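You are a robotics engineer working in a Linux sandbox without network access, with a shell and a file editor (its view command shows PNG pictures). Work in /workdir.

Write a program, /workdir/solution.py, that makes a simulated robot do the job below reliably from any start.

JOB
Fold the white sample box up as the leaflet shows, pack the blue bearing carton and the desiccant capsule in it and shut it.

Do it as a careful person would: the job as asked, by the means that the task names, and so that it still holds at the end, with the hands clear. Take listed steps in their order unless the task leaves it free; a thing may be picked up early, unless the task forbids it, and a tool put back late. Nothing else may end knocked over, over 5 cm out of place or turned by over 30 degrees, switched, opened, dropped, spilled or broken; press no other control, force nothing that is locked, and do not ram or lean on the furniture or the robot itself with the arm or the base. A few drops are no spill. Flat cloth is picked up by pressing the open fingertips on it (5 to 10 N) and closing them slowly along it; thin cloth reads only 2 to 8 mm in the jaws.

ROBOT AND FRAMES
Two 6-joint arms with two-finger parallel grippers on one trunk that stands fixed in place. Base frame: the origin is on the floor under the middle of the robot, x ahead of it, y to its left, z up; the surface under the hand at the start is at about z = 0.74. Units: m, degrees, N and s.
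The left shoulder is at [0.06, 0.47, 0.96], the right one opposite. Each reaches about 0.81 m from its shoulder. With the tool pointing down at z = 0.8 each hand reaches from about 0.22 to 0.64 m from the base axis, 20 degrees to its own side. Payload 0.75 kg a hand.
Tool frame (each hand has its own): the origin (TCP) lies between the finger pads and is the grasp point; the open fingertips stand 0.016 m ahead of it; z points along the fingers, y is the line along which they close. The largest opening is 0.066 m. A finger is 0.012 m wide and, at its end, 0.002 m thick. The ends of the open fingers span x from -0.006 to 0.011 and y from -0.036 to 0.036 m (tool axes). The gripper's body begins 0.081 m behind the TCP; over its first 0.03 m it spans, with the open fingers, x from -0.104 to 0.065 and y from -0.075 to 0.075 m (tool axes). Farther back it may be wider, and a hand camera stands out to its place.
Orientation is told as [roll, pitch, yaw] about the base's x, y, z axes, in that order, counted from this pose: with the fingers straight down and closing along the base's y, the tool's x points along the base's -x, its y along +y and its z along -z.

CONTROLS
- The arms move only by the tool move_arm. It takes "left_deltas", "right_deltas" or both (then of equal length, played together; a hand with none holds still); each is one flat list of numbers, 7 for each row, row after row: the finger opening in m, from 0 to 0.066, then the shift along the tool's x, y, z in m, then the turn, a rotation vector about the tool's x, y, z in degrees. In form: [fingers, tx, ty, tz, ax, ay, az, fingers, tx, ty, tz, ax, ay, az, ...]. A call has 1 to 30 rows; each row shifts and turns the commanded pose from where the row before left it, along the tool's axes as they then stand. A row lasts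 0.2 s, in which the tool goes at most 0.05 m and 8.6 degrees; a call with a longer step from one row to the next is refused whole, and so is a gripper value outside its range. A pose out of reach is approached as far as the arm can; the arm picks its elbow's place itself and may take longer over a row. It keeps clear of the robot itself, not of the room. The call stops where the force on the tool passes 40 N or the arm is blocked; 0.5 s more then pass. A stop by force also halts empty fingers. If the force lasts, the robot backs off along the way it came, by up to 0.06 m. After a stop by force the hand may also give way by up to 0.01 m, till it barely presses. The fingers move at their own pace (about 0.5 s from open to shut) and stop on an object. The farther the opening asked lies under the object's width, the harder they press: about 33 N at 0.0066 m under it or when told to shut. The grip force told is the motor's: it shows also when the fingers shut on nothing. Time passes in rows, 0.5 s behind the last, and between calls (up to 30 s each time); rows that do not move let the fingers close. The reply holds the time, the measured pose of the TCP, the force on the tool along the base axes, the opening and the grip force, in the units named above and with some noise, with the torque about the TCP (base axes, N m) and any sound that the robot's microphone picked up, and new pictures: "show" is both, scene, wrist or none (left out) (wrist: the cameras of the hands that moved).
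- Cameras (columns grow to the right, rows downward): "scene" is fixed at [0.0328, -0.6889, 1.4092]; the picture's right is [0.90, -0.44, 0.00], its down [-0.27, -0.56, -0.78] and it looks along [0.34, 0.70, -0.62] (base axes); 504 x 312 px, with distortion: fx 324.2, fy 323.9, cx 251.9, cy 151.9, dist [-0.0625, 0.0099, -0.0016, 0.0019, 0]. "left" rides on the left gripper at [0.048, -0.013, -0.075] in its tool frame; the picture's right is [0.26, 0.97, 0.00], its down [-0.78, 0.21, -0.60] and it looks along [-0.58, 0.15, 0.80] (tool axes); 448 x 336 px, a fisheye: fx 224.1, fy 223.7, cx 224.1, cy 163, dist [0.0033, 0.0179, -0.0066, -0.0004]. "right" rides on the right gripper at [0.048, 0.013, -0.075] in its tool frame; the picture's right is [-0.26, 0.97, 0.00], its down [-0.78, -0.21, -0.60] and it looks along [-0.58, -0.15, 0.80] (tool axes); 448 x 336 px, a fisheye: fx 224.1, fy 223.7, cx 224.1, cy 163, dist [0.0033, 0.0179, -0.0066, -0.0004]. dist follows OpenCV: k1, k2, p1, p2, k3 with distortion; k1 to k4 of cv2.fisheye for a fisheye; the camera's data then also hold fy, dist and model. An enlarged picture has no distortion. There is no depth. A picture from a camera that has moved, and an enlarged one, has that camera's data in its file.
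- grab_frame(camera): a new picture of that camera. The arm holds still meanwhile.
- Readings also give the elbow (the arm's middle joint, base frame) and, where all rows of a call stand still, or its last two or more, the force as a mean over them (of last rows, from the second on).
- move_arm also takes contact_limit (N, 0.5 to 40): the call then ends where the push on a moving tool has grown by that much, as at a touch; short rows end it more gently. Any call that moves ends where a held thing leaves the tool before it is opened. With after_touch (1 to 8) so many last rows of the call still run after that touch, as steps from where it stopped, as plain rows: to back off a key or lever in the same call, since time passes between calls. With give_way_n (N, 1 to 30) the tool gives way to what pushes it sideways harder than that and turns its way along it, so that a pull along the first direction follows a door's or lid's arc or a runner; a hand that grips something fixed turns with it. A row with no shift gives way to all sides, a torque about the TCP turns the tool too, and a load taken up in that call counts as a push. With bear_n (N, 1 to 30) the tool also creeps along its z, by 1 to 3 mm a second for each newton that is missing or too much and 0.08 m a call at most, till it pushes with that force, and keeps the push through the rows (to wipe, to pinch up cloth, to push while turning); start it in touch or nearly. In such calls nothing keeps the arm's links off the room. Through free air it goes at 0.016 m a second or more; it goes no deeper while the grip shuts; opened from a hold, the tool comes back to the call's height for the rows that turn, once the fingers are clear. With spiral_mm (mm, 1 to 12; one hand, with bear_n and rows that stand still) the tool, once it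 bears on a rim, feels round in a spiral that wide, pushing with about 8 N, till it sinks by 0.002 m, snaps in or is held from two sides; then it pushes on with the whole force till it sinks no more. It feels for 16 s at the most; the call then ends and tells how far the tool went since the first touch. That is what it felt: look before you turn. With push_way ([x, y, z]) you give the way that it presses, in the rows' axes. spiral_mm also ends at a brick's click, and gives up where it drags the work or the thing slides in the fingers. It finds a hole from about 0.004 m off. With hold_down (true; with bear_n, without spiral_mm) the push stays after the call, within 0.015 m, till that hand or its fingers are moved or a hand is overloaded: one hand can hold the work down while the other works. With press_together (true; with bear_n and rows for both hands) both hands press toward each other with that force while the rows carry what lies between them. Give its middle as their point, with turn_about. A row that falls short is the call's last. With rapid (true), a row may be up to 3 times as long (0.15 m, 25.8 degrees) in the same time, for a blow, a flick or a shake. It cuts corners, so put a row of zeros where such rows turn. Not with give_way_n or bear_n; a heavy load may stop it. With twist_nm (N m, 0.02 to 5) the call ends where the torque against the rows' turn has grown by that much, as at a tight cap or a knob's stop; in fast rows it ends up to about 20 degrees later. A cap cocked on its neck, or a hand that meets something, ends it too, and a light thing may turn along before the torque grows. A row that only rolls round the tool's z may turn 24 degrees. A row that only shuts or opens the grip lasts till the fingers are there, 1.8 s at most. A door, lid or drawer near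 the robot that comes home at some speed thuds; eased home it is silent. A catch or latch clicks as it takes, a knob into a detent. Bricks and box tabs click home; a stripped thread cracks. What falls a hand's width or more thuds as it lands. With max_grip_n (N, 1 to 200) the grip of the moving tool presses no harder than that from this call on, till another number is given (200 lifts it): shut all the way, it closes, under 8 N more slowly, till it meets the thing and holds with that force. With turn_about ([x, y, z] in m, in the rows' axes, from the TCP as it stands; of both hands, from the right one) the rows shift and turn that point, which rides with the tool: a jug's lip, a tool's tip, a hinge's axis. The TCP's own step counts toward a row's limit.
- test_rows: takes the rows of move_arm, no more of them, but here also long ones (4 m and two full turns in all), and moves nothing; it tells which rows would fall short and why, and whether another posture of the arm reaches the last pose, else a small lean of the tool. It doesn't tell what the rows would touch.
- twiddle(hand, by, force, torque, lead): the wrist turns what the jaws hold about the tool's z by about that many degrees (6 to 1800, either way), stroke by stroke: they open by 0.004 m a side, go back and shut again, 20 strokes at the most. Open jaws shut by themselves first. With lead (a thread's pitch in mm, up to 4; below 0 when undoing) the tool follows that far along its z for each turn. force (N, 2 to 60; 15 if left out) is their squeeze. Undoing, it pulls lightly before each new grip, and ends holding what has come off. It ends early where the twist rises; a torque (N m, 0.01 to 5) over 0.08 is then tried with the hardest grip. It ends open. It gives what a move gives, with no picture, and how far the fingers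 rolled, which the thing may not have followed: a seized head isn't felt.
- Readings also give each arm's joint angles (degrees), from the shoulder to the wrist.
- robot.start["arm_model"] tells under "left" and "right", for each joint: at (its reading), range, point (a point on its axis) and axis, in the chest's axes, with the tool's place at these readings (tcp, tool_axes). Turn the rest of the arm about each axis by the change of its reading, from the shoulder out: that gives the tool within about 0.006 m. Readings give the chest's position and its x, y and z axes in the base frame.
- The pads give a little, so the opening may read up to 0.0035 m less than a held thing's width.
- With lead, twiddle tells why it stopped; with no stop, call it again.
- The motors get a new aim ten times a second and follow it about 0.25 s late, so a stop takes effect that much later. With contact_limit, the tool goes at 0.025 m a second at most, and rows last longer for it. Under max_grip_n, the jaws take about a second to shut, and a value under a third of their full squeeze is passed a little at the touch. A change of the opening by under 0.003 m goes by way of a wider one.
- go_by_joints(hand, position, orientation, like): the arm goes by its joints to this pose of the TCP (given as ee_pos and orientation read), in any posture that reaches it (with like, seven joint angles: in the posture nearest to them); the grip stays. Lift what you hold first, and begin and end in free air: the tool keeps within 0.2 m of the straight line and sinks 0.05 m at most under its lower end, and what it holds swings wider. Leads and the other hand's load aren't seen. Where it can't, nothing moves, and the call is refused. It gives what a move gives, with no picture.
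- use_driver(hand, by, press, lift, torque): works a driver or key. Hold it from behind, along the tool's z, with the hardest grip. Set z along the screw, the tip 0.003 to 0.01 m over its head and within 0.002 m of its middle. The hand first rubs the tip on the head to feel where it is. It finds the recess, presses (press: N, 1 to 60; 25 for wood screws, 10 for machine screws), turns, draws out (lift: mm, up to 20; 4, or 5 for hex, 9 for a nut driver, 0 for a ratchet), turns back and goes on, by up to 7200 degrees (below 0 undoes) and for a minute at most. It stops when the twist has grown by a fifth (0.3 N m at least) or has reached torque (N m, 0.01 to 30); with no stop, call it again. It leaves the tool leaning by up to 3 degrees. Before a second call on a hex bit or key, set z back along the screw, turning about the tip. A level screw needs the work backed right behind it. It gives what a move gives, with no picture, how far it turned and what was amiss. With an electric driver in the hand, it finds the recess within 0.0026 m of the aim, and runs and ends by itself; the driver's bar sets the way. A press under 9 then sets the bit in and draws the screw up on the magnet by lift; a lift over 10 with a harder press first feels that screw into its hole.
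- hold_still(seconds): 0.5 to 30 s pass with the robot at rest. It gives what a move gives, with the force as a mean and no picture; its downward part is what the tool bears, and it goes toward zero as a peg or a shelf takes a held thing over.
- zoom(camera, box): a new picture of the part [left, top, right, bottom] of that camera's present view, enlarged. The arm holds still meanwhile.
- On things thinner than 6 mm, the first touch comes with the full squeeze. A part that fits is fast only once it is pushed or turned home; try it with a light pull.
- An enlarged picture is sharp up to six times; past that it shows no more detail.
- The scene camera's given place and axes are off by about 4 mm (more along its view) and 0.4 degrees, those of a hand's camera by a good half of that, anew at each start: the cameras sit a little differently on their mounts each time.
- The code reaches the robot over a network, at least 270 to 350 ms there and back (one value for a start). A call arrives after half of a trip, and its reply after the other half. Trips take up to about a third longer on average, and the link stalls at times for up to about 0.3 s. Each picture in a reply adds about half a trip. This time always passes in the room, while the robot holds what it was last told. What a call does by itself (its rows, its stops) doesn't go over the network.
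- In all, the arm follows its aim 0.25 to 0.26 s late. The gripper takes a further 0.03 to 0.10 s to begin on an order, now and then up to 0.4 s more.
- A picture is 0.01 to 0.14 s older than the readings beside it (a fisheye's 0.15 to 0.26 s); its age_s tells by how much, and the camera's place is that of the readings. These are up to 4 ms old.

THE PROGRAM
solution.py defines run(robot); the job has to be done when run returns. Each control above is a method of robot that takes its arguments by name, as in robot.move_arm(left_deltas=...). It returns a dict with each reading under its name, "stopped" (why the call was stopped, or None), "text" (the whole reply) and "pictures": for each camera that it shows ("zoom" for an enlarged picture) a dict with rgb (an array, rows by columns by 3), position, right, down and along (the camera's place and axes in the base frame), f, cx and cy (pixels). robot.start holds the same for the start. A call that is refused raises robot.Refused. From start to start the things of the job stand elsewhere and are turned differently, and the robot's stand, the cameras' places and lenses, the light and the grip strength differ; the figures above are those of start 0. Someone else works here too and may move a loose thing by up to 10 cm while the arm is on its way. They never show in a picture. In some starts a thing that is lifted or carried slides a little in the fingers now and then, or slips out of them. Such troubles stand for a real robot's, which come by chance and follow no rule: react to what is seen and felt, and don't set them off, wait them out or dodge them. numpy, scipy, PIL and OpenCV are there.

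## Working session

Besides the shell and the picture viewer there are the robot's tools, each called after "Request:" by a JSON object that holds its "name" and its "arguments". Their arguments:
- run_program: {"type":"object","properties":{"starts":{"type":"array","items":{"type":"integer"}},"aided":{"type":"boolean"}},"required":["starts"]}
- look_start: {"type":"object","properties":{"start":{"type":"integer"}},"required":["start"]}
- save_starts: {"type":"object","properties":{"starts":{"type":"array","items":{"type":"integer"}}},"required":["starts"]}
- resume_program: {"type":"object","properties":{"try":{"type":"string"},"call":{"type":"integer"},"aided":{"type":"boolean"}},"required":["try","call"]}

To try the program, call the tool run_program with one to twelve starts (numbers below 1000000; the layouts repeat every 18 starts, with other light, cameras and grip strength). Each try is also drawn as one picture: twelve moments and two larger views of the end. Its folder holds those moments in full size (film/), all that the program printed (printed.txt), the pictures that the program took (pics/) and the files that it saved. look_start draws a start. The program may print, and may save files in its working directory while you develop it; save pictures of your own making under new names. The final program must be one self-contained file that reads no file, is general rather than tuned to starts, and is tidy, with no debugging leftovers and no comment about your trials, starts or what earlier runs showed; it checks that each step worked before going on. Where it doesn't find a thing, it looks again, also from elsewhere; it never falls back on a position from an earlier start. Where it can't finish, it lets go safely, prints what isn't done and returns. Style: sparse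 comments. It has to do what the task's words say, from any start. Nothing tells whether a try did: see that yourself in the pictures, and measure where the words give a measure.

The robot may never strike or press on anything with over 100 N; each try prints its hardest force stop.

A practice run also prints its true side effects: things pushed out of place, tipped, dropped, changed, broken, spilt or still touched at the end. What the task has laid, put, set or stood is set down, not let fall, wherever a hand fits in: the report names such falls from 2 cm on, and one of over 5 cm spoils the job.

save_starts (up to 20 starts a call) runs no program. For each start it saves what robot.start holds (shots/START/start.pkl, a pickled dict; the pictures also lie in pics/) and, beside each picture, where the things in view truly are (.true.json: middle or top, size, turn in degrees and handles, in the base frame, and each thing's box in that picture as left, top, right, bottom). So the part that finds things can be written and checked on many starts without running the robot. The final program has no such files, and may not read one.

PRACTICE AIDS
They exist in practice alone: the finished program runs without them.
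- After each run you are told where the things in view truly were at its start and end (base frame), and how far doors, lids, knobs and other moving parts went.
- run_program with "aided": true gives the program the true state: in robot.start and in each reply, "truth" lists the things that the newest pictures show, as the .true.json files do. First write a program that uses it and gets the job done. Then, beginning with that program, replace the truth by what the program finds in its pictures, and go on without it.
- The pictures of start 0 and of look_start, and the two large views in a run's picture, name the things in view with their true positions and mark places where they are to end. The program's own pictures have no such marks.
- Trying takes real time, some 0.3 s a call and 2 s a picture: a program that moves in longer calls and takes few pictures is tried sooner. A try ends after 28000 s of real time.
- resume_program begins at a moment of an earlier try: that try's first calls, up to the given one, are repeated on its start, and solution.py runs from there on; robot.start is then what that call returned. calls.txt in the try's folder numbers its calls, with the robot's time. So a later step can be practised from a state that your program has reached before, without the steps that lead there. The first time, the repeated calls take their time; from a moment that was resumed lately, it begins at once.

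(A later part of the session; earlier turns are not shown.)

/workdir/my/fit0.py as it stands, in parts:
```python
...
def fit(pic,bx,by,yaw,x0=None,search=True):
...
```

View /workdir/my/a.png

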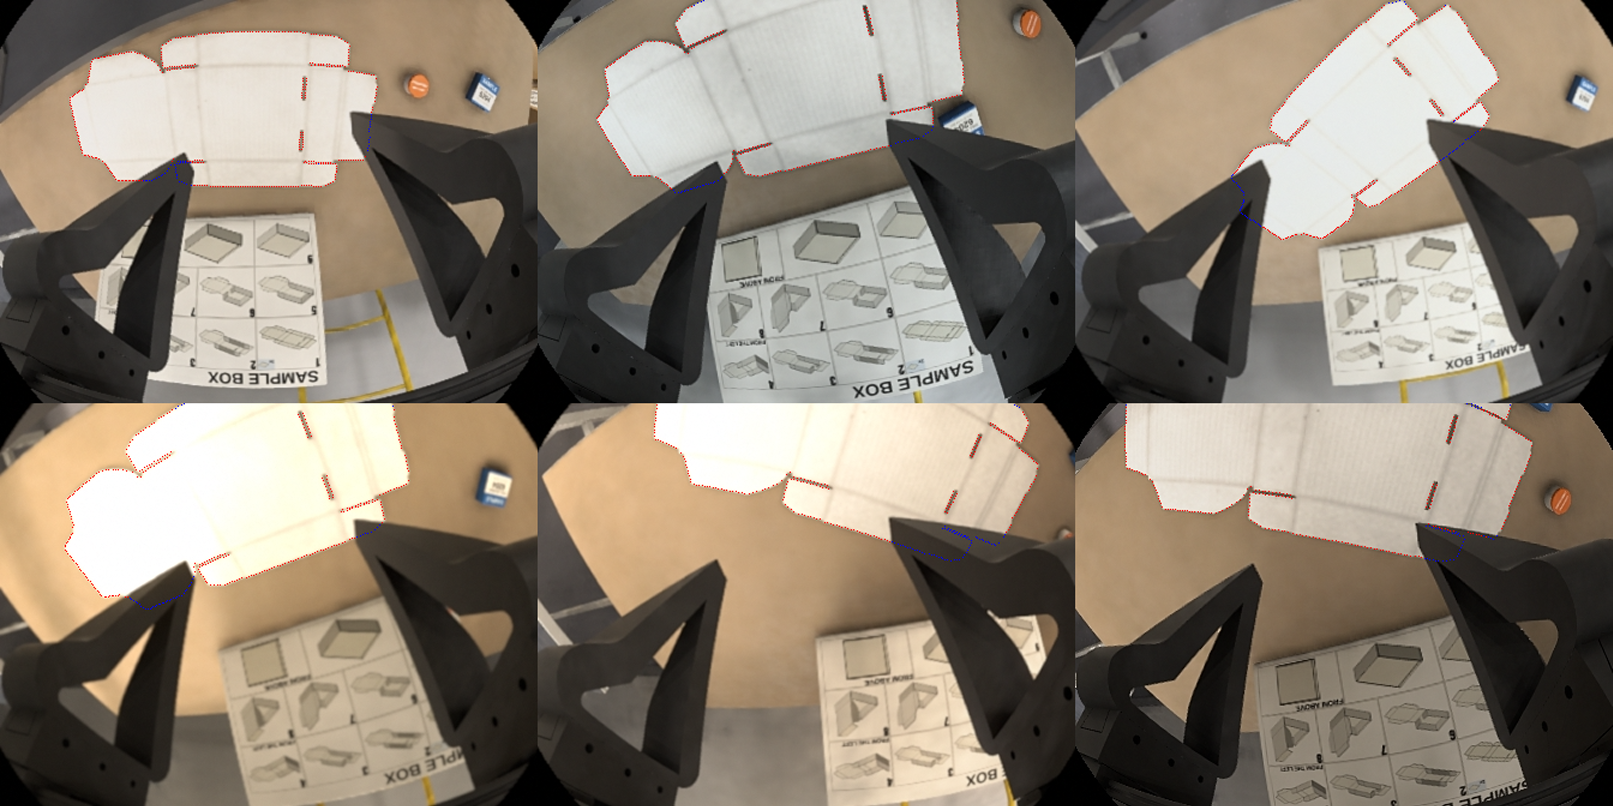

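```bash
cd /workdir; cat > my/kin.py <<'E'
import numpy as np
from scipy.spatial.transform import Rotation as Rot
R0=np.diag([-1.,1,-1])
LINK2TOOL=np.array([[0,0,1.],[0,1,0],[-1,0,0]])
UP,FORE,HAND=np.hypot(.06,.3),.3,.2
UP0=np.arctan2(.06,.3)
LIM=np.radians([[-175,175],[-104,70],[2,178],[-175,175],[-105,126],[-175,175]])
def rx(a): c,s=np.cos(a),np.sin(a); return np.array([[1,0,0],[0,c,-s],[0,s,c]])
def ry(a): c,s=np.cos(a),np.sin(a); return np.array([[c,0,s],[0,1,0],[-s,0,c]])
def rz(a): c,s=np.cos(a),np.sin(a); return np.array([[c,-s,0],[s,c,0],[0,0,1]])
SH={'left':np.array([.06,.47,.96]),'right':np.array([.06,-.47,.96])}
def fk(h,q,full=False):
    A=rz(q[0]); el=SH[h]+A@ry(q[1]+UP0)@[0,0,UP]
    B=A@ry(q[1]+q[2]-np.pi/2); wr=el+B[:,0]*FORE
    C=B@rx(q[3]); D=C@ry(q[4]); R=D@rx(q[5])@LINK2TOOL; p=wr+D[:,0]*HAND
    if not full: return p,R
    ax=np.array([A[:,2],A[:,1],A[:,1],B[:,0],C[:,1],D[:,0]]); pt=np.array([SH[h],SH[h],el,wr,wr,wr])
    return p,R,ax,pt
def ik(h,p,R,near=None):
    d=p-R[:,2]*HAND-SH[h]; q0=np.arctan2(d[1],d[0]); r=np.hypot(d[0],d[1]); L=np.hypot(r,d[2])
    if L>UP+FORE-1e-4: return None
    a=np.arctan2(r,d[2])-np.arccos((UP*UP+L*L-FORE*FORE)/(2*UP*L))
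    e=np.pi-np.arccos((UP*UP+FORE*FORE-L*L)/(2*UP*FORE))
    q1=a-UP0; q2=e+UP0
    M=(rz(q0)@ry(q1+q2-np.pi/2)).T@R@LINK2TOOL.T
    q=np.array([q0,q1,q2,np.arctan2(M[1,0],-M[2,0]),np.arccos(np.clip(M[0,0],-1,1)),np.arctan2(M[0,1],M[0,2])])
    return q
def pose(r,h):
    return np.array(r[h+'_ee_pos']),Rot.from_euler('xyz',r[h+'_orientation'],degrees=True).as_matrix()@R0
def joints(r,h):
    q=np.radians(np.array(r[h+'_joint angles'])[[0,1,3,4,5,6]])
    return q*[-1,1,1,-1,1,-1] if h=='left' else q
def eul(*e): return Rot.from_euler('xyz',e,degrees=True).as_matrix()@R0
def rows(p0,Ra,p1,Rb,g,step=0.03,ang=7):
    rv=Rot.from_matrix(Ra.T@Rb).as_rotvec()
    n=int(max(1,np.ceil(np.linalg.norm(p1-p0)/step),np.ceil(np.degrees(np.linalg.norm(rv))/ang)))
    out=[];R=Ra
    for i in range(n):
        out+=[g,*(R.T@(p1-p0)/n),*np.degrees(rv/n)]
        R=R@Rot.from_rotvec(rv/n).as_matrix()
    return [float(x) for x in out]
E
cat > my/t.py <<'E'
import sys,pickle; sys.path.insert(0,'/workdir/my')
from kin import *
np.set_printoptions(suppress=True,precision=2,linewidth=160)
for r in [l[0] for l in pickle.load(open('/workdir/runs/004_start7/log.pkl','rb'))[1:]]+[pickle.load(open(f'/workdir/shots/{s}/start.pkl','rb')) for s in range(3)]:
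    for h in ['right','left']:
        p,R=pose(r,h); q=joints(r,h); p2,R2=fk(h,q)
        print(h,(p2-p)*1000,np.degrees(Rot.from_matrix(R2@R.T).as_rotvec()),np.degrees(ik(h,p,R)-q))
E
python3 my/t.py | awk 'NR<6||NR>16'
cat > solution.py <<'E'
import numpy as np, cv2, pickle, os, sys
sys.path.insert(0,'/workdir/my')
from kin import *
def run(robot):
    r=robot.start; rng=np.random.default_rng(1)
    cmd={h:pose(r,h) for h in SH}; log=[]
    box=[t for t in r['truth'] if t['name']=='white sample box'][0]
    bx,by=box['centre'][:2]
    def go(h,p,R,g=0.066,show='none',**k):
        rw=rows(*cmd[h],p,R,g,**k)
        while rw:
            r=robot.move_arm(**{h+'_deltas':rw[:210]},show=show if len(rw)<=210 else 'none'); rw=rw[210:]
        log.append((h,cmd[h],(p,R),k,r)); cmd[h]=(p,R)
        if r['stopped'] or 'short' in r['text']: print(r['text'])
    for h,s in (('right',-1),('left',1)):
        o='left' if h=='right' else 'right'
        go(o,np.array([0.3,-s*0.45,0.95]),R0)
        n=0
        while n<22:
            p=np.array([0.35,by+s*0.06,0.9])+rng.uniform(-1,1,3)*[0.05,0.12,0.05]
            tilt=rng.uniform(0,45); az=rng.uniform(-70,70)
            R=rz(np.radians(az))@rx(np.radians(-s*tilt))@rz(np.radians(-az+rng.uniform(-50,50)+s*-45))@R0
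            q=ik(h,p,R)
            if q is None or q[2]<0.5 or abs(q[5])>2.6 or q[4]>2 or q[4]<0.4 or (p-0.15*R[:,2]-0.11*R[:,0])[0]>0.52: continue
            n+=1
            go(h,p,R)
            log.append((h,'pic',robot.hold_still(seconds=0.5),robot.grab_frame(camera=h)))
            if n%4==0:
                for i in range(6):
                    d=rng.normal(size=3); d*=rng.choice([0.004,0.008,0.016])/np.linalg.norm(d)
                    go(h,cmd[h][0]+d,R,step=0.004)
                log.append((h,'pic',robot.hold_still(seconds=0.5),robot.grab_frame(camera=h)))
    pickle.dump((robot.start,log),open('log.pkl','wb'))
E
```

```text
right [ 0.19  0.08 -0.26] [0.01 0.03 0.01] [ 0.02 -0.07  0.06 -0.02 -0.02  0.02]
left [ 0.2   0.07 -0.28] [ 0.07  0.09 -0.09] [ 0.08 -0.12  0.06 -0.12 -0.01  0.05]
right [ 0.09 -0.07 -0.53] [ 0.02 -0.02  0.04] [ 0.01 -0.02 -0.06  0.03  0.09  0.09]
left [ 0.29 -0.21 -0.27] [-0.01  0.07 -0.03] [ 0.08 -0.12  0.06 -0.02 -0.01  0.05]
right [-0.08  0.13 -0.27] [0.03 0.01 0.07] [-0.02 -0.04  0.01 -0.    0.01  0.07]
right [ 0.27  0.06 -0.89] [-0.08  0.1  -0.  ] [ 0.04 -0.13  0.05 -0.05 -0.04  0.02]
left [ 0.49 -0.35 -0.36] [-0.01  0.01 -0.1 ] [ 0.01 -0.12  0.09  0.01  0.03 -0.09]
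right [-0.16  0.25 -0.85] [-0.1  0.1  0.1] [-0.02 -0.14  0.06 -0.02 -0.05  0.07]
left [ 0.3  0.  -0.2] [-0.01 -0.03  0.  ] [-0.02 -0.02 -0.01 -0.02  0.05 -0.02]
right [ 0.31  0.46 -0.35] [0.01 0.03 0.1 ] [-0.02 -0.12  0.07 -0.02  0.03  0.08]
left [-0.17 -0.29 -0.51] [ 0.    0.1  -0.02] [ 0.   -0.07  0.01  0.08 -0.   -0.01]
```

Request:
{"name": "run_program", "arguments": {"starts": [10,8], "aided": true}}

```text
start 10: the program ran to its end; ended at 282 s after 214 calls; force stops 0; side effects: none; picture: runs/006_start10/film.png
truly, at the start (base frame, m): white sample box middle [0.42, -0.074, 0.741], turned -180.0 degrees; blue bearing carton middle [0.415, 0.257, 0.75], turned 99.0 degrees; white sample box inside top [0.42, -0.075, 0.743], turned -180.0 degrees; desiccant capsule middle [0.535, 0.115, 0.75], turned -140.0 degrees; white sample box right side middle [0.318, -0.074, 0.741], turned to -0.0 degrees (shut 90.0, open 0.0); white sample box inner wall middle [0.419, 0.088, 0.741], turned to 0.0 degrees (shut 90.0, open 0.0); white sample box right back ear middle [0.319, -0.18, 0.741], turned to 0.0 degrees (shut 90.0, open 0.0); white sample box wall top middle [0.419, 0.061, 0.741], turned to -0.0 degrees (shut 90.0, open 0.0); white sample box back wall middle [0.42, -0.18, 0.741], turned to -0.0 degrees (shut 90.0, open 0.0); white sample box front wall middle [0.419, 0.033, 0.741], turned to -0.0 degrees (shut 90.0, open 0.0); white sample box right front ear middle [0.318, 0.033, 0.741], turned to -0.0 degrees (shut 90.0, open 0.0); white sample box right lid wing middle [0.33, -0.285, 0.741], turned to 0.0 degrees (shut 90.0, open 0.0); white sample box left front ear middle [0.52, 0.034, 0.741], turned to -0.0 degrees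 (shut 90.0, open 0.0); white sample box lid middle [0.421, -0.281, 0.741], turned to 0.0 degrees (shut 90.0, open 0.0); white sample box left side middle [0.521, -0.073, 0.741], turned to -0.0 degrees (shut 90.0, open 0.0); white sample box left back ear middle [0.521, -0.179, 0.741], turned to 0.0 degrees (shut 90.0, open 0.0)
truly, at the end (base frame, m): white sample box middle [0.42, -0.074, 0.741], turned -180.0 degrees; blue bearing carton middle [0.415, 0.257, 0.75], turned 99.0 degrees; white sample box inside top [0.42, -0.075, 0.743], turned -180.0 degrees; desiccant capsule middle [0.535, 0.115, 0.75], turned -140.0 degrees; white sample box right front ear middle [0.318, 0.033, 0.741], turned to -0.0 degrees (shut 90.0, open 0.0); white sample box right side middle [0.318, -0.074, 0.741], turned to -0.0 degrees (shut 90.0, open 0.0); white sample box front wall middle [0.419, 0.033, 0.741], turned to -0.0 degrees (shut 90.0, open 0.0); white sample box wall top middle [0.419, 0.061, 0.741], turned to -0.0 degrees (shut 90.0, open 0.0); white sample box inner wall middle [0.419, 0.088, 0.741], turned to 0.0 degrees (shut 90.0, open 0.0); white sample box right back ear middle [0.319, -0.18, 0.741], turned to 0.0 degrees (shut 90.0, open 0.0); white sample box back wall middle [0.42, -0.18, 0.741], turned to -0.0 degrees (shut 90.0, open 0.0); white sample box left front ear middle [0.52, 0.034, 0.741], turned to -0.0 degrees (shut 90.0, open 0.0); white sample box left side middle [0.521, -0.073, 0.741], turned to -0.0 degrees (shut 90.0, open 0.0); white sample box lid flap middle [0.421, -0.377, 0.741], turned to 0.0 degrees (shut 90.0, open 0.0); white sample box right lid wing middle [0.33, -0.285, 0.741], turned to 0.0 degrees (shut 90.0, open 0.0);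 white sample box left back ear middle [0.521, -0.179, 0.741], turned to 0.0 degrees (shut 90.0, open 0.0)
truly, parts that move: white sample box right side turns from 90 (shut) to 0 (open) degrees: -0 at the start, -0 to -0 on the way, -0 at the end; white sample box inner wall turns from 90 (shut) to 0 (open) degrees: 0 at the start, 0 to 0 on the way, 0 at the end; white sample box right back ear turns from 90 (shut) to 0 (open) degrees: 0 at the start, 0 to 0 on the way, 0 at the end; white sample box wall top turns from 90 (shut) to 0 (open) degrees: -0 at the start, -0 to -0 on the way, -0 at the end; white sample box back wall turns from 90 (shut) to 0 (open) degrees: -0 at the start, -0 to -0 on the way, -0 at the end; white sample box front wall turns from 90 (shut) to 0 (open) degrees: -0 at the start, -0 to -0 on the way, -0 at the end; white sample box right front ear turns from 90 (shut) to 0 (open) degrees: -0 at the start, -0 to -0 on the way, -0 at the end; white sample box right lid wing turns from 90 (shut) to 0 (open) degrees: 0 at the start, 0 to 0 on the way, 0 at the end

start 8: the program ran to its end; ended at 284 s after 214 calls; force stops 0; side effects: none; picture: runs/006_start8/film.png
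truly, at the start (base frame, m): white sample box middle [0.344, -0.081, 0.741], turned 176.0 degrees; blue bearing carton middle [0.422, 0.155, 0.75], turned -72.0 degrees; white sample box inside top [0.344, -0.082, 0.743], turned 176.0 degrees; desiccant capsule middle [0.478, 0.235, 0.75], turned 71.0 degrees; white sample box left side middle [0.445, -0.087, 0.741], turned to -0.0 degrees (shut 90.0, open 0.0); white sample box right side middle [0.243, -0.074, 0.741], turned to -0.0 degrees (shut 90.0, open 0.0); white sample box inner wall middle [0.355, 0.081, 0.741], turned to 0.0 degrees (shut 90.0, open 0.0); white sample box front wall middle [0.351, 0.025, 0.741], turned to -0.0 degrees (shut 90.0, open 0.0); white sample box back wall middle [0.338, -0.187, 0.741], turned to -0.0 degrees (shut 90.0, open 0.0); white sample box wall top middle [0.353, 0.053, 0.741], turned to -0.0 degrees (shut 90.0, open 0.0); white sample box left back ear middle [0.438, -0.193, 0.741], turned to 0.0 degrees (shut 90.0, open 0.0); white sample box right back ear middle [0.237, -0.18, 0.741], turned to 0.0 degrees (shut 90.0, open 0.0); white sample box left front ear middle [0.452, 0.02, 0.741], turned to -0.0 degrees (shut 90.0, open 0.0); white sample box right front ear middle [0.25, 0.033, 0.741], turned to -0.0 degrees (shut 90.0, open 0.0); white sample box lid middle [0.331, -0.288, 0.741], turned to 0.0 degrees (shut 90.0, open 0.0); white sample box left lid wing middle [0.422, -0.296, 0.741], turned to 0.0 degrees (shut 90.0, open 0.0)
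truly, at the end (base frame, m): white sample box middle [0.344, -0.081, 0.741], turned 176.0 degrees; blue bearing carton middle [0.422, 0.155, 0.75], turned -72.0 degrees; white sample box inside top [0.344, -0.082, 0.743], turned 176.0 degrees; white sample box front wall middle [0.351, 0.025, 0.741], turned to -0.0 degrees (shut 90.0, open 0.0); white sample box wall top middle [0.353, 0.053, 0.741], turned to -0.0 degrees (shut 90.0, open 0.0); white sample box inner wall middle [0.355, 0.081, 0.741], turned to 0.0 degrees (shut 90.0, open 0.0); white sample box right front ear middle [0.25, 0.033, 0.741], turned to -0.0 degrees (shut 90.0, open 0.0); white sample box right side middle [0.243, -0.074, 0.741], turned to -0.0 degrees (shut 90.0, open 0.0); white sample box left front ear middle [0.452, 0.02, 0.741], turned to -0.0 degrees (shut 90.0, open 0.0); white sample box left side middle [0.445, -0.087, 0.741], turned to -0.0 degrees (shut 90.0, open 0.0); white sample box lid flap middle [0.325, -0.384, 0.741], turned to 0.0 degrees (shut 90.0, open 0.0); white sample box back wall middle [0.338, -0.187, 0.741], turned to -0.0 degrees (shut 90.0, open 0.0); white sample box right back ear middle [0.237, -0.18, 0.741], turned to 0.0 degrees (shut 90.0, open 0.0); white sample box left back ear middle [0.438, -0.193, 0.741], turned to 0.0 degrees (shut 90.0, open 0.0); white sample box lid middle [0.331, -0.288, 0.741], turned to 0.0 degrees (shut 90.0, open 0.0); white sample box right lid wing middle [0.24, -0.285, 0.741], turned to 0.0 degrees (shut 90.0, open 0.0)
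truly, parts that move: white sample box left side turns from 90 (shut) to 0 (open) degrees: -0 at the start, -0 to -0 on the way, -0 at the end; white sample box right side turns from 90 (shut) to 0 (open) degrees: -0 at the start, -0 to -0 on the way, -0 at the end; white sample box inner wall turns from 90 (shut) to 0 (open) degrees: 0 at the start, 0 to 0 on the way, 0 at the end; white sample box front wall turns from 90 (shut) to 0 (open) degrees: -0 at the start, -0 to -0 on the way, -0 at the end; white sample box back wall turns from 90 (shut) to 0 (open) degrees: -0 at the start, -0 to -0 on the way, -0 at the end; white sample box wall top turns from 90 (shut) to 0 (open) degrees: -0 at the start, -0 to -0 on the way, -0 at the end; white sample box left back ear turns from 90 (shut) to 0 (open) degrees: 0 at the start, 0 to 0 on the way, 0 at the end; white sample box right back ear turns from 90 (shut) to 0 (open) degrees: 0 at the start, 0 to 0 on the way, 0 at the end
```

```bash
cd /workdir; ls runs; cat runs/*_start10/printed.txt | tail -5 | cut -c1-300
```

```text
002_start0
003_start7
004_start7
005_start10
006_start10
006_start8
(-45, 0, -25) [0.3589, -0.25, 1.0201] [-44.5, 0.5, -24.7] 0.0
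(0, 0, -25) [0.3603, -0.2486, 1.0175] [-0.5, 0.6, -24.9] 0.0
(0, 0, 65) [0.3594, -0.2488, 1.0168] [0.6, 0.1, 65.0] 0.0
(0, 45, 65) [0.3589, -0.2511, 1.0197] [0.5, 44.3, 65.4] 0.0658
(0, 45, 65) [0.3593, -0.2509, 1.0196] [0.3, 44.3, 65.3] 0.0
```

```bash
cd /workdir; cat > my/cal.py <<'E'
import sys,pickle; sys.path.insert(0,'/workdir/my')
from kin import *
from fit0 import *
np.set_printoptions(suppress=True,precision=1,linewidth=180)
out={}
for s in (10,8):
    st,log=pickle.load(open(f'/workdir/runs/006_start{s}/log.pkl','rb'))
    th={t['name']:t for t in st['truth']}
    c=np.array(th['white sample box']['centre']); d=np.array(th['white sample box inner wall']['centre'])-th['white sample box lid']['centre']
    yaw=np.degrees(np.arctan2(d[1],d[0]))-90
    last=None
    for l in log:
        if isinstance(l[1],str):
            h,_,r,g=l; pic=g['pictures'][h]
            x,n,res,u,ok=fit(pic,c[0],c[1],yaw)
            p,R=pose(r,h); q=joints(r,h)
            t=x[:3]+np.cross(x[3:],p-pic['position'])
            out.setdefault((s,h),[]).append(dict(x=x,n=n,res=res,p=p,R=R,q=q,t=t,cmd=last[2],prev=last[1],pic={k:v for k,v in pic.items() if k!='rgb'},F=r[h+'_ft_force'],T=r[h+'_torque']))
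            if s==10: print(s,h[0],'base',t*1000,np.degrees(x[3:]),'tool',R.T@t*1000,R.T@np.degrees(x[3:]),n,round(res,2),np.degrees(q).round())
        else: last=l
pickle.dump(out,open('/workdir/my/cal.pkl','wb'))
E
python3 my/cal.py
```

```text
10 r base [1.9 7.1 3. ] [ 2.2  0.2 -2.2] tool [-6.6  3.3 -2.9] [-1.5 -1.5  2.2] 277 0.19 [44. 22. 88.  1. 69. -6.]
10 r base [-0.   4.9  5.2] [ 2.8  0.7 -1.8] tool [-4.4  4.1 -3.8] [-1.9 -1.1  2.6] 279 0.23 [ 59.  21.  99. -10.  41.  30.]
10 r base [2.1 5.  4. ] [ 2.4  0.3 -2.1] tool [-5.6 -2.4 -2.8] [ 0.3 -2.4  2.1] 294 0.12 [ 42.   5. 112.  11.  55. -56.]
10 r base [1.  6.4 3.4] [ 2.7  0.6 -1.6] tool [-6.8 -1.7 -2.2] [-0.3 -2.4  2.1] 196 0.09 [ 50.  26.  83.  -2.  58. -42.]
10 r base [0.5 6.  3.3] [ 2.7  0.6 -1.6] tool [-6.3 -1.1 -2.4] [-0.3 -2.4  2. ] 216 0.12 [ 52.  26.  83.  -2.  60. -39.]
10 r base [1.6 4.9 2.3] [ 2.6  0.1 -1.8] tool [-5.2 -1.  -1.8] [-0.4 -2.4  2.1] 326 0.15 [ 40.  10. 104.  -1.  58. -40.]
10 r base [-1.1  6.5  3.1] [ 2.5  0.3 -1.8] tool [-5.5  3.8 -2.8] [-1.2 -1.7  2.3] 258 0.21 [55. 33. 74. -8. 63. -2.]
10 r base [1.1 6.2 3.6] [ 2.5  0.3 -1.8] tool [-6.7  0.8 -2.6] [-0.7 -2.5  1.8] 212 0.13 [ 50.  34.  74.   9.  66. -29.]
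10 r base [ 6.6 -2.2  2.5] [ 1.5 -0.1 -2.6] tool [-3.8 -5.8 -2.5] [ 0.7 -2.   2.1] 281 0.12 [ 22.  10. 120.  57.  40. -74.]
10 r base [ 6.5 -2.1  2.7] [ 1.6 -0.  -2.6] tool [-3.9 -5.6 -2.7] [ 0.6 -2.1  2.1] 278 0.11 [ 22.   9. 118.  54.  43. -70.]
10 r base [5.5 3.6 4.8] [ 1.7  0.3 -2.7] tool [-7.2  1.7 -3.3] [-1.1 -2.2  2. ] 284 0.18 [ 42.  17. 107.  41.  50. -21.]
10 r base [3.  4.1 4.8] [ 2.3  0.2 -2.1] tool [-4.1  4.3 -3.6] [-2.1 -0.9  2. ] 261 0.18 [43. 22. 85. 14. 64. 23.]
10 r base [2.  4.9 1.7] [ 2.5 -0.1 -2. ] tool [-5.3 -0.3 -1.4] [-0.6 -2.4  2. ] 268 0.15 [ 39.  22.  97.   2.  58. -33.]
10 r base [4.5 3.2 2.8] [ 1.8 -0.3 -2.5] tool [-5.7  0.3 -2.3] [-0.9 -2.1  2. ] 282 0.16 [ 29.  15. 107.  22.  58. -24.]
10 r base [4.8 3.7 2.9] [ 1.7 -0.3 -2.6] tool [-6.4  0.5 -2.2] [-0.9 -2.1  2.1] 250 0.12 [ 33.  17. 111.  24.  51. -23.]
10 r base [5.2 3.5 2.7] [ 1.6 -0.2 -2.6] tool [-5.9  2.  -2.7] [-1.6 -1.7  2. ] 310 0.14 [ 32.  19. 107.  26.  60.  -8.]
10 r base [ 6.2 -1.7  3.5] [ 1.1  0.3 -2.8] tool [-6.5 -2.2 -2.7] [ 0.2 -1.8  2.4] 173 0.11 [ 36.  17. 118.  74.  28. -52.]
10 r base [3.2 3.6 3.1] [ 2.2 -0.2 -2.2] tool [-4.3  2.7 -2.5] [-1.8 -1.1  2.2] 276 0.14 [ 34.  11. 104.   7.  59.  13.]
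10 r base [4.  3.4 3.6] [ 2.  -0.1 -2.4] tool [-5.8  0.8 -2.6] [-0.9 -2.5  1.7] 302 0.16 [ 32.  18.  92.  30.  70. -26.]
10 r base [4.4 2.6 3.4] [ 2.1 -0.  -2.3] tool [-5.5  0.  -2.9] [-1.1 -2.5  1.6] 334 0.15 [ 31.  11.  96.  30.  73. -26.]
10 r base [3.3 3.4 2. ] [ 1.9 -0.3 -2.3] tool [-4.9 -0.2 -1.7] [-0.5 -2.7  1.4] 316 0.15 [ 28.  23.  87.  27.  79. -37.]
10 r base [2.5 5.2 5. ] [ 2.4  0.2 -2.3] tool [-6.6  2.9 -2.7] [-1.2 -1.9  2.4] 244 0.18 [ 52.  23. 101.  12.  37.   1.]
10 r base [4.1 4.6 3.7] [ 2.   0.1 -2.4] tool [-6.3  0.3 -3.3] [-1.1 -2.3  1.9] 337 0.14 [ 38.  10. 110.  20.  63. -27.]
10 r base [2.7 5.4 3.7] [ 2.1  0.2 -2. ] tool [-4.2  4.9 -3.1] [-2.2 -0.9  1.7] 278 0.18 [45. 32. 72. 13. 75. 22.]
10 r base [2.7 5.2 3.7] [ 2.   0.2 -2.1] tool [-4.1  4.7 -3.1] [-2.1 -0.9  1.8] 260 0.18 [45. 33. 75. 14. 72. 21.]
10 r base [4.8 4.  2.8] [ 1.5  0.  -2.5] tool [-6.5 -0.5 -2.2] [-0.2 -2.7  1.1] 226 0.12 [ 30.  24.  91.  43.  80. -45.]
10 r base [0.8 4.8 3.7] [ 2.5  0.3 -1.9] tool [-1.3  5.  -3.3] [-2.4 -0.   2. ] 243 0.14 [53. 42. 66.  2. 68. 48.]
10 l base [ -1.3 -10.5  -4.7] [ 1.  -3.8 -3.4] tool [-8.1 -3.8  7.2] [-2.6 -0.1  4.5] 342 0.15 [-55.  34.  83.  -3.  44.  26.]
10 l base [ 1.7 -7.3 -7.1] [ 1.5 -4.1 -2.8] tool [-6.7 -1.5  7.7] [-4.1 -0.5  3.1] 300 0.12 [-50.  40.  64.  -5.  73.  13.]
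10 l base [ -4.1 -11.1  -4.1] [ 0.7 -3.8 -3.4] tool [-8.5 -4.6  7.9] [-1.9  0.2  4.8] 276 0.11 [-61.  31.  90. -10.  32.  39.]
10 l base [ -1.9 -10.1  -3.9] [ 1.4 -4.1 -3. ] tool [-6.7 -4.6  7.4] [-2.3  0.1  4.7] 286 0.13 [-50.  19.  94. -10.  39.  36.]
10 l base [ -1.9 -10.2  -3.7] [ 1.5 -4.  -3.1] tool [-6.9 -4.6  7.3] [-2.2  0.2  4.8] 295 0.12 [-49.  18.  97. -11.  37.  37.]
10 l base [ -2.5 -11.9  -5.6] [ 0.9 -4.3 -2.5] tool [-7.9 -3.6 10.2] [-2.6  0.5  4.3] 270 0.11 [-60.  27.  79. -11.  47.  35.]
10 l base [ 2.6 -8.3 -7.6] [ 0.8 -3.6 -3.1] tool [-8.6 -0.2  7.7] [-3.6 -0.4  3.1] 404 0.17 [-60.  38.  73.  -3.  69.   9.]
10 l base [ 3.6 -6.8 -4.1] [ 1.1 -3.6 -3.5] tool [-4.8 -4.7  5.5] [-1.6 -2.7  4.1] 269 0.2 [-55.  29.  87.   3.  53. -36.]
10 l base [ 2.7 -8.5 -6.2] [ 1.  -3.7 -3. ] tool [-8.2  0.4  7.1] [-3.5 -0.   3.4] 431 0.12 [-58.  23.  85.  -2.  66.  18.]
10 l base [ 2.9 -9.  -6.4] [ 1.  -3.7 -3.1] tool [-8.6  0.5  7.5] [-3.4  0.   3.6] 423 0.18 [-57.  20.  91.  -2.  62.  20.]
10 l base [ 1.7 -6.  -7.8] [ 1.7 -3.9 -2.7] tool [-3.4 -1.5  9.3] [-3.  -1.4  3.8] 288 0.13 [-48.  37.  74. -18.  58.  -8.]
10 l base [ 1.3 -7.6 -6.9] [ 1.1 -4.  -3.3] tool [-5.2 -2.5  8.6] [-3.  -1.   4.2] 284 0.16 [-55.  31.  85. -10.  51.   3.]
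10 l base [  0.1  -1.4 -12.8] [ 2.1 -3.5 -2.8] tool [-2.7  6.2 11. ] [-2.9 -1.4  3.8] 366 0.09 [-42.  16. 106. -45.  53. -14.]
10 l base [ 1.9 -4.6 -8.7] [ 1.9 -3.6 -3. ] tool [-3.1  0.5  9.5] [-3.2 -0.7  3.9] 311 0.15 [-41.  27.  92. -24.  54.   5.]
10 l base [ 1.7 -4.  -8.6] [ 1.9 -3.5 -3.1] tool [-2.5  0.8  9.3] [-3.1 -0.6  4. ] 317 0.14 [-40.  26.  96. -25.  51.   8.]
10 l base [ -1.7  -4.7 -12. ] [ 1.6 -3.5 -2.7] tool [-2.3  3.4 12.3] [-3.2  2.5  2.5] 381 0.16 [-43.  34.  82. -26.  76.  52.]
10 l base [ -0.3  -2.  -16.2] [ 1.8 -3.5 -2.4] tool [-6.9  6.4 13.4] [-4.1 -1.1  1.8] 312 0.16 [-40.  32.  80. -35.  87.  -5.]
10 l base [ 1.2 -9.3 -7. ] [ 1.  -4.  -2.1] tool [-7.4 -1.6  8.9] [-3.5 -0.3  3. ] 346 0.18 [-58.  40.  57.  -7.  72.  12.]
10 l base [ 2.  -7.1 -7.7] [ 1.1 -3.9 -2.9] tool [-5.7 -1.8  8.9] [-3.2 -1.3  3.5] 286 0.17 [-57.  40.  69.  -9.  63.  -5.]
10 l base [ 2.2 -7.  -7.8] [ 0.9 -3.9 -3. ] tool [-5.7 -1.6  9. ] [-3.1 -1.4  3.7] 300 0.14 [-58.  34.  76.  -9.  62.  -6.]
10 l base [ -2.1 -12.1  -1.4] [ 1.3 -3.9 -3.6] tool [-8.8 -7.2  5. ] [-1.8 -1.1  5. ] 255 0.1 [-53.  22.  95.   6.  32.  11.]
10 l base [ -6.7 -16.1  -0.5] [ 1.  -3.4 -4.4] tool [-15.   -8.7   2.4] [-1.4 -2.1  5.1] 256 0.12 [-60.  15. 106.  39.  29.  -4.]
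10 l base [-0.5 -8.5 -9.5] [ 1.  -3.9 -1.7] tool [-5.6  1.6 11.3] [-3.2  1.5  2.5] 295 0.11 [-55.  40.  54. -17.  79.  41.]
10 l base [ 3.5 -6.5 -7.4] [ 1.2 -3.5 -3.3] tool [-6.8 -1.6  7.8] [-3.2 -1.4  3.6] 299 0.2 [-55.  34.  83.  -7.  61.  -9.]
10 l base [ 3.3 -6.2 -6.8] [ 1.1 -3.5 -3.4] tool [-6.3 -1.5  7.4] [-3.  -1.5  3.8] 307 0.17 [-54.  33.  86.  -7.  57.  -8.]
10 l base [ 1.6 -9.6 -1.2] [ 1.1 -4.  -2.8] tool [-4.  -8.   3.9] [-1.1 -2.9  3.8] 262 0.09 [-63.  40.  59.  13.  59. -46.]
10 l base [ -2.   -6.7 -15.2] [ 1.6 -3.8 -1.6] tool [-3.8  5.1 15.4] [-4.   0.2  2. ] 347 0.16 [-47.  48.  55. -39.  82.  13.]
```

```bash
cd /workdir; cat > my/cal2.py <<'E'
import sys,pickle; sys.path.insert(0,'/workdir/my')
from kin import *
from scipy.optimize import least_squares
np.set_printoptions(suppress=True,precision=2,linewidth=200)
D=pickle.load(open('/workdir/my/cal.pkl','rb'))
def grav(h,q):
    p,R,ax,pt=fk(h,q,True)
    ms=[(0.8,(pt[1]+pt[2])/2,1),(0.75,pt[2]*.45+pt[3]*.55,2),(0.85,pt[3]+R[:,2]*0.08,5)]
    return np.array([sum(m*9.81*np.cross(c-pt[j],[0,0,-1])@ax[j] for m,c,k in ms if k>=j) for j in range(6)])
for key,L in D.items():
    h=key[1]
    for l in L:
        l['qi']=ik(h,l['p'],l['R']); l['g']=grav(h,l['qi']); l['dir']=np.tanh((ik(h,*l['cmd'])-l['qi'])/np.radians(.15)); l['fk']=fk(h,l['qi'])
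        l['mv']=np.tanh((ik(h,*l['cmd'])-ik(h,*l['prev']))/np.radians(.5)) if ik(h,*l['prev']) is not None else 0*l['dir']
    def res(x,raw=False):
        out=[]
        for l in L:
            dq=np.radians(x[:6]+x[12:18]*l['g']+x[18:24]*l['mv'])
            p,R=fk(h,l['qi']+dq); c=l['R'].T@(l['pic']['position']-l['p'])
            pc=p+R@(c+x[6:9]/1000)+x[24:27]/1000; dR=Rot.from_rotvec(np.radians(x[27:30])).as_matrix()@R@Rot.from_rotvec(np.radians(x[9:12])).as_matrix()@l['R'].T
            out.append(np.r_[(pc-l['pic']['position']-l['x'][:3])*1000,np.degrees(Rot.from_matrix(dR).as_rotvec()-l['x'][3:])*4])
        return np.array(out)
    for name,sg in [('off+mount',[3]*6+[2]*3+[.3]*3+[1e-4]*12+[.3]*3+[.01,.01,.1]),('+sag',[3]*6+[2]*3+[.3]*3+[1]*6+[1e-4]*6+[.3]*3+[.01,.01,.1]),('+lash',[3]*6+[2]*3+[.3]*3+[1]*6+[.5]*6+[.3]*3+[.01,.01,.1]),('+base',[3]*6+[5]*3+[3]*3+[1]*6+[.5]*6+[5]*3+[1]*3)]:
        sg=np.array(sg)
        r=least_squares(lambda x:np.r_[res(x*sg).ravel()/.5,x],np.zeros(30)); x=r.x*sg; e=res(x)
        print(key,name,'rms mm',e.std(0)[:3],'deg',e.std(0)[3:]/4)
        if name in('+lash','+base'): print('   off',x[:6],'mount',x[6:12],'\n   sag',x[12:18],'lash',x[18:24],'base',x[24:])
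E
python3 my/cal2.py
```

```text
(10, 'right') off+mount rms mm [0.65 0.91 0.86] deg [0.13 0.14 0.12]
(10, 'right') +sag rms mm [0.62 0.83 0.83] deg [0.13 0.13 0.12]
(10, 'right') +lash rms mm [0.64 0.78 0.83] deg [0.13 0.12 0.12]
   off [-0.34  0.24  0.24  1.82 -1.1   0.75] mount [-0.01 -0.09 -1.29 -0.13 -0.32  0.03] 
   sag [ 0.   -0.04 -0.12  0.66 -0.82  0.  ] lash [ 0.04  0.   -0.03  0.01 -0.03  0.04] base [-0.57 -0.31 -0.62  0.   -0.   -0.07]
(10, 'right') +base rms mm [0.59 0.7  0.83] deg [0.11 0.09 0.1 ]
   off [-0.35  0.02 -0.34  1.21 -0.95  0.07] mount [-0.54  0.85 -2.5   0.03 -0.28  0.54] 
   sag [-0.   -0.02 -0.09  0.11 -0.36  0.  ] lash [ 0.02  0.   -0.01  0.01 -0.01  0.02] base [-2.48 -0.44 -4.09  0.28  0.7  -0.46]
(10, 'left') off+mount rms mm [0.53 0.53 0.38] deg [0.09 0.13 0.07]
(10, 'left') +sag rms mm [0.52 0.53 0.37] deg [0.08 0.13 0.07]
(10, 'left') +lash rms mm [0.51 0.54 0.36] deg [0.08 0.13 0.07]
   off [-1.46  0.27 -0.24  3.63 -1.68  0.78] mount [-4.12 -0.02  3.14 -0.24 -0.07  0.03] 
   sag [-0.    0.    0.15 -0.14 -0.21 -0.  ] lash [-0.01 -0.01 -0.    0.   -0.02 -0.  ] base [-0.61 -0.36 -0.32  0.   -0.    0.32]
(10, 'left') +base rms mm [0.44 0.44 0.35] deg [0.05 0.11 0.05]
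   off [-1.02  0.16 -0.31  3.35 -1.44  0.43] mount [-4.04  0.93  2.21 -0.11 -0.09  0.4 ] 
   sag [ 0.    0.01  0.14 -0.15 -0.51 -0.  ] lash [-0.01 -0.01 -0.01  0.   -0.02 -0.01] base [-3.71 -2.44 -2.49  0.23 -0.33 -0.13]
(8, 'right') off+mount rms mm [0.62 0.74 0.72] deg [0.11 0.14 0.11]
(8, 'right') +sag rms mm [0.59 0.78 0.61] deg [0.12 0.14 0.11]
(8, 'right') +lash rms mm [0.58 0.74 0.58] deg [0.12 0.14 0.11]
   off [-2.05  1.16 -1.21  3.99  2.15 -4.17] mount [-2.17 -0.38  1.12  0.02 -0.25 -0.06] 
   sag [-0.   -0.07  0.19 -0.27 -0.6   0.  ] lash [-0.01  0.02  0.04 -0.02  0.01  0.04] base [ 0.68 -0.48 -0.16  0.    0.    0.34]
(8, 'right') +base rms mm [0.59 0.61 0.52] deg [0.11 0.12 0.11]
   off [-1.66  0.07 -0.12  4.15  2.12 -1.93] mount [-1.83 -1.6   0.97  0.   -0.24 -1.87] 
   sag [ 0.   -0.    0.02 -0.33 -0.32  0.  ] lash [ 0.01  0.01  0.03 -0.    0.    0.06] base [ 4.83 -1.69 -2.8  -0.15 -0.11  0.45]
(8, 'left') off+mount rms mm [0.52 0.46 0.53] deg [0.05 0.1  0.06]
(8, 'left') +sag rms mm [0.5  0.46 0.51] deg [0.06 0.09 0.05]
(8, 'left') +lash rms mm [0.49 0.46 0.49] deg [0.06 0.09 0.05]
   off [ 0.1   0.36 -0.29  0.61  0.04  1.79] mount [ 0.93 -2.32 -3.68 -0.19 -0.09  0.06] 
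   sag [-0.   -0.02  0.17 -0.4  -0.13  0.  ] lash [ 0.   -0.01 -0.01 -0.   -0.03  0.02] base [ 0.43  0.18  0.    0.   -0.   -0.18]
(8, 'left') +base rms mm [0.5  0.35 0.45] deg [0.05 0.09 0.04]
   off [-0.17  0.04  0.56  0.33  0.03  0.62] mount [ 1.21 -1.36 -3.58 -0.17 -0.08  1.04] 
   sag [ 0.    0.   -0.   -0.38  0.02 -0.  ] lash [ 0.01 -0.02 -0.03  0.   -0.03  0.01] base [ 3.28  1.03 -0.18  0.07 -0.33 -0.21]
```

```bash
cd /workdir; cat > my/hys.py <<'E'
import sys,pickle; sys.path.insert(0,'/workdir/my')
from kin import *
np.set_printoptions(suppress=True,precision=2,linewidth=200,sign=' ',floatmode='fixed')
for s in (10,8):
  st,log=pickle.load(open(f'/workdir/runs/006_start{s}/log.pkl','rb'))
  for hh in ('right','left'):
    A=[]
    for i,l in enumerate(log):
        if l[0]!=hh: continue
        h=hh
        if isinstance(l[1],str):
            r=l[2]; e=np.degrees(ik(h,*pose(r,h))-q1); A.append(np.r_[np.degrees(q1-q0),e,1])
            if s==10 and h=='right' and i<40: print('  hold          ',' '*33,e)
        else:
            q0,q1=ik(h,*l[1]),ik(h,*l[2]); r=l[4]
            if q0 is None: continue
            e=np.degrees(ik(h,*pose(r,h))-q1)
            p,R,ax,pt=fk(h,q1,True); tau=np.cross(ax,p-pt)@r[h+'_ft_force']+ax@r[h+'_torque']
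            if s==10 and h=='right' and i<40: print('mv',np.degrees(q1-q0).round(1),'err',e,'tau',tau)
            A.append(np.r_[np.degrees(q1-q0),e,0])
    A=np.array(A)
    for k in (0,1):
      B=A[A[:,12]==k]
      print(s,hh,'hold' if k else 'move','+',np.array([np.median(B[B[:,j]>3,6+j]) for j in range(6)]),'-',np.array([np.median(B[B[:,j]<-3,6+j]) for j in range(6)]),'sd',np.array([np.std(B[B[:,j]>3,6+j]) for j in range(6)]))
E
python3 my/hys.py
```

```text
mv [ -8.30   6.30   9.00   1.40 -16.40 -57.40] err [ 0.18 -0.54 -0.47 -0.27  0.37  0.20] tau [ 0.13 -1.74 -1.72 -0.07 -0.25 -0.01]
  hold                                             [ 0.20 -0.46 -0.50 -0.28  0.42  0.22]
mv [ 15.20  -1.60  10.50 -11.80 -27.50  35.90] err [-0.04  0.26 -0.47  0.39  0.39 -0.55] tau [ 0.30 -1.04 -3.50 -0.03 -1.68  0.07]
  hold                                             [-0.03  0.28 -0.21 -0.05  0.03  0.00]
mv [-16.60 -16.80  13.20  21.50  13.90 -86.80] err [ 0.08  0.95 -0.67  0.04 -0.14  0.11] tau [-0.18  0.39 -3.64  0.05 -2.71 -0.06]
  hold                                             [ 0.07  0.89 -0.59  0.10 -0.09  0.16]
mv [  7.60  22.80 -29.80 -12.90   3.10  15.10] err [-0.17 -0.74  0.80  0.45 -0.09 -0.40] tau [ 0.44  1.30  4.58  0.28  2.66  0.01]
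  hold                                             [-0.15 -0.56  0.55  0.45 -0.02 -0.37]
mv [ 0.60  1.20 -1.30 -0.10  0.10  0.60] err [-0.23 -0.57  0.63  0.25 -0.01 -0.48] tau [-0.24  1.50  4.65  0.14  2.66  0.04]
mv [-1.00  2.20 -4.70  0.30  2.40 -1.20] err [ 0.11 -0.25  0.30 -0.07 -0.05 -0.09] tau [ 0.24  1.77  4.76  0.00  2.73 -0.05]
mv [-0.40 -1.50  2.30  0.10 -0.90 -0.40] err [ 0.07  1.24 -0.88  0.03  0.54 -0.08] tau [ 0.40 -0.54 -4.61 -0.08 -3.04 -0.04]
mv [ 0.30 -1.40  2.40 -0.10 -1.00  0.40] err [-0.27  1.41 -0.67  0.12  0.30 -0.46] tau [ 0.18  0.05 -4.72 -0.07 -3.28 -0.05]
mv [ 1.40 -2.20  3.40 -0.40 -1.10  1.50] err [-0.24  1.26 -0.65  0.29  0.42 -0.41] tau [-0.01  0.04 -4.59  0.04 -3.11  0.02]
mv [ 1.30 -0.40 -1.80 -0.30  2.20  1.30] err [-0.28  1.35  0.37  0.29 -0.06 -0.47] tau [-0.15  3.24  1.99  0.07  0.02  0.00]
  hold                                             [-0.23  1.27  0.30  0.26 -0.05 -0.41]
mv [-12.00 -15.60  20.90   0.90  -1.50  -0.80] err [ 0.07  0.89 -0.53 -0.04 -0.11 -0.08] tau [ 0.16  0.14 -3.90 -0.11 -2.94 -0.07]
  hold                                             [ 0.00  0.79 -0.35  0.16 -0.07 -0.35]
mv [ 15.10  23.70 -30.30  -6.20   5.00  38.20] err [-0.12 -0.39  0.58  0.13 -0.12 -0.43] tau [-0.69  1.19  4.32  0.15  2.78  0.06]
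  hold                                             [-0.09 -0.32  0.44 -0.02 -0.04 -0.16]
mv [ -5.20   1.40   0.90  16.80   3.00 -27.30] err [ 0.03 -0.43 -0.48 -0.29 -0.11  0.33] tau [-0.05 -1.48 -1.05 -0.04 -0.41 -0.03]
  hold                                             [ 0.00 -0.31 -0.41 -0.22 -0.15  0.16]
mv [-28.10 -25.00  46.50  48.00 -25.80 -45.50] err [ 0.22  0.96 -0.72 -0.18 -0.05  0.02] tau [-0.56  0.81 -3.02  0.57 -1.80 -0.06]
  hold                                             [ 0.19  0.93 -0.62  0.19  0.01 -0.12]
mv [ 2.00  2.10 -1.80  0.70 -1.40  0.80] err [-0.14 -0.36  0.30  0.03  0.49 -0.27] tau [ 0.87 -0.23  3.01 -0.74  1.77 -0.12]
mv [-1.10 -2.50  0.30 -2.30  1.90  2.20] err [ 0.22  0.89 -0.07  0.53 -0.12 -0.48] tau [-0.42  1.87 -0.60  0.16 -1.26  0.07]
mv [-0.50  0.20  0.30  0.40  0.10 -1.00] err [ 0.28  0.65 -0.33  0.29 -0.06 -0.32] tau [-0.68  0.49 -2.96  0.46 -1.80 -0.10]
mv [-0.60  0.30 -0.40 -0.20  0.50 -0.30] err [ 0.32  0.36  0.11  0.42 -0.20 -0.13] tau [-0.49  1.07 -0.17  0.02 -0.84  0.09]
mv [ 0.30 -0.10 -1.40 -1.40  0.70  2.10] err [-0.05  0.50  0.54  0.71  0.04 -0.68] tau [ 0.59  2.26  2.64 -0.51  0.29  0.07]
mv [-0.20 -1.10 -0.20 -1.20  1.00  1.40] err [ 0.11  1.00  0.38  0.65  0.13 -0.55] tau [ 0.16  2.86  2.09 -0.45 -0.31  0.07]
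  hold                                             [ 0.10  0.94  0.37  0.65  0.12 -0.63]
mv [ 21.00   9.40 -10.90 -12.10   7.20  48.20] err [-0.26 -0.51  0.51  0.44 -0.05 -0.66] tau [ 0.90  0.31  3.35 -0.46  1.69  0.09]
  hold                                             [-0.23 -0.41  0.39  0.27 -0.01 -0.47]
mv [  0.80   5.10 -22.50 -27.30  13.60  44.70] err [-0.44 -0.48  0.58  0.43 -0.23 -0.52] tau [ 0.67  1.26  4.32 -0.11  2.46  0.01]
  hold                                             [-0.36 -0.45  0.54  0.27 -0.28 -0.40]
mv [ -5.00  -2.00  13.40 -12.40  -5.60 -57.20] err [ 0.10  1.03 -0.59  0.33  0.32  0.15] tau [-0.20  0.09 -4.46  0.10 -2.86  0.05]
  hold                                             [ 0.08  0.95 -0.46  0.34  0.27  0.03]
mv [-9.30 -6.90 10.40 21.30 -0.50  9.90] err [ 0.10  1.11 -0.90 -0.06  0.59 -0.42] tau [-0.64  0.23 -4.05  0.27 -2.56 -0.07]
  hold                                             [ 0.10  1.06 -0.80 -0.08  0.54 -0.11]
mv [ 0.50  1.30 -0.80  0.20 -0.70  0.20] err [-0.14 -0.27 -0.03 -0.14  0.68 -0.06] tau [ 0.62  0.51  3.03 -0.46  2.02 -0.10]
10 right move + [-0.11 -0.49 -0.65 -0.14 -0.20 -0.43] - [ 0.10  0.92  0.51  0.41  0.37  0.20] sd [ 0.06  0.16  0.21  0.53  0.15  0.11]
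10 right hold + [-0.09 -0.42 -0.59 -0.03 -0.09 -0.27] - [ 0.08  0.89  0.42  0.27  0.38  0.16] sd [ 0.06  0.13  0.23  0.25  0.14  0.21]
10 left move + [-0.17 -0.40 -0.33  0.13 -0.37 -0.31] - [-0.04  1.18  0.68  0.66  0.18  0.24] sd [ 0.15  0.21  0.16  0.19  0.32  0.31]
10 left hold + [-0.12 -0.37 -0.22  0.35 -0.20 -0.21] - [-0.07  1.09  0.62  0.54  0.17  0.10] sd [ 0.14  0.20  0.22  0.20  0.28  0.33]
8 right move + [ 0.02 -0.64 -0.44  0.16 -0.35 -0.48] - [ 0.10  0.88  0.57  0.41  0.21 -0.03] sd [ 0.12  0.19  0.18  0.37  0.26  0.27]
8 right hold + [ 0.02 -0.51 -0.30  0.26 -0.26 -0.45] - [ 0.09  0.81  0.21  0.32  0.04 -0.13] sd [ 0.12  0.17  0.20  0.27  0.29  0.24]
8 left move + [-0.20 -0.48 -0.21  0.23 -0.50 -0.16] - [-0.02  1.08  0.51  0.59  0.19  0.23] sd [ 0.19  0.17  0.34  0.21  0.32  0.26]
8 left hold + [-0.23 -0.42 -0.09  0.34 -0.39 -0.21] - [-0.01  1.04  0.33  0.48  0.22  0.20] sd [ 0.20  0.20  0.35  0.29  0.33  0.26]
```

```bash
cd /workdir; cat > my/hys2.py <<'E'
import sys,pickle; sys.path.insert(0,'/workdir/my')
from kin import *
np.set_printoptions(suppress=True,precision=2,linewidth=200,sign=' ',floatmode='fixed')
for s in (10,8):
  st,log=pickle.load(open(f'/workdir/runs/006_start{s}/log.pkl','rb'))
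  for h in ('right','left'):
    D=[]
    for l in log:
        if l[0]!=h: continue
        if isinstance(l[1],str):
            r=l[2]; e=ik(h,*pose(r,h))-q1
            p,R,ax,pt=fk(h,q1,True); J=np.c_[np.cross(ax,p-pt),ax].T
            D.append((e,J,np.r_[r[h+'_ft_force'],r[h+'_torque']]))
        else: q1=ik(h,*l[2])
    for name,f in [('6x6',lambda J:np.linalg.inv(J.T)[:3]),('3x6',lambda J:np.linalg.pinv(J[:3].T))]:
        A=np.concatenate([np.c_[f(J)*e,f(J)] for e,J,w in D]); b=np.concatenate([w[:3] for e,J,w in D])
        x=np.linalg.lstsq(A,b,rcond=None)[0]; print(s,h,name,x,(A@x-b).std(),b.std())
E
python3 my/hys2.py
```

```text
10 right 6x6 [ 51.35 165.80 136.79   4.87 -52.01  -3.52  -0.09  -0.51   0.29   0.03  -0.25  -0.02] 2.869031085954541 6.286486427157991
10 right 3x6 [ 38.11 164.01 480.22 513.35 288.70  -0.00  -0.43  -0.39   2.08  -0.07  -0.91  -0.00] 3.152970372147272 6.286486427157991
10 left 6x6 [   7.39  178.69   96.65   86.83 -121.57  -20.54   -0.79   -1.39   -1.05   -0.03   -0.89    1.00] 3.231831338527673 7.700211300810024
10 left 3x6 [  0.37 134.28 571.23  43.32 416.45  -0.00  -1.90   0.92  -4.67   6.58   4.24   0.00] 3.2151486882851867 7.700211300810024
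8 right 6x6 [ 39.86 156.81 128.53  30.32 -26.46 -17.60   0.53  -0.01   0.19  -0.83  -0.13  -0.58] 2.6126799707177915 6.068140733502415
8 right 3x6 [ -6.47 131.91 451.16 420.03 195.22   0.00  -0.04  -0.58   1.92  -1.33  -1.65   0.00] 3.4083028336286083 6.068140733502415
8 left 6x6 [ 87.01 216.84  27.77  39.25 -38.19 -45.48  -1.06  -1.07  -0.35   1.10  -0.51   1.36] 3.353578284033227 7.555111541863461
8 left 3x6 [114.40 165.36 603.54  45.41 563.84  -0.00  -1.24   1.22  -4.24   4.57   4.68  -0.00] 3.5827452580252652 7.555111541863461
```

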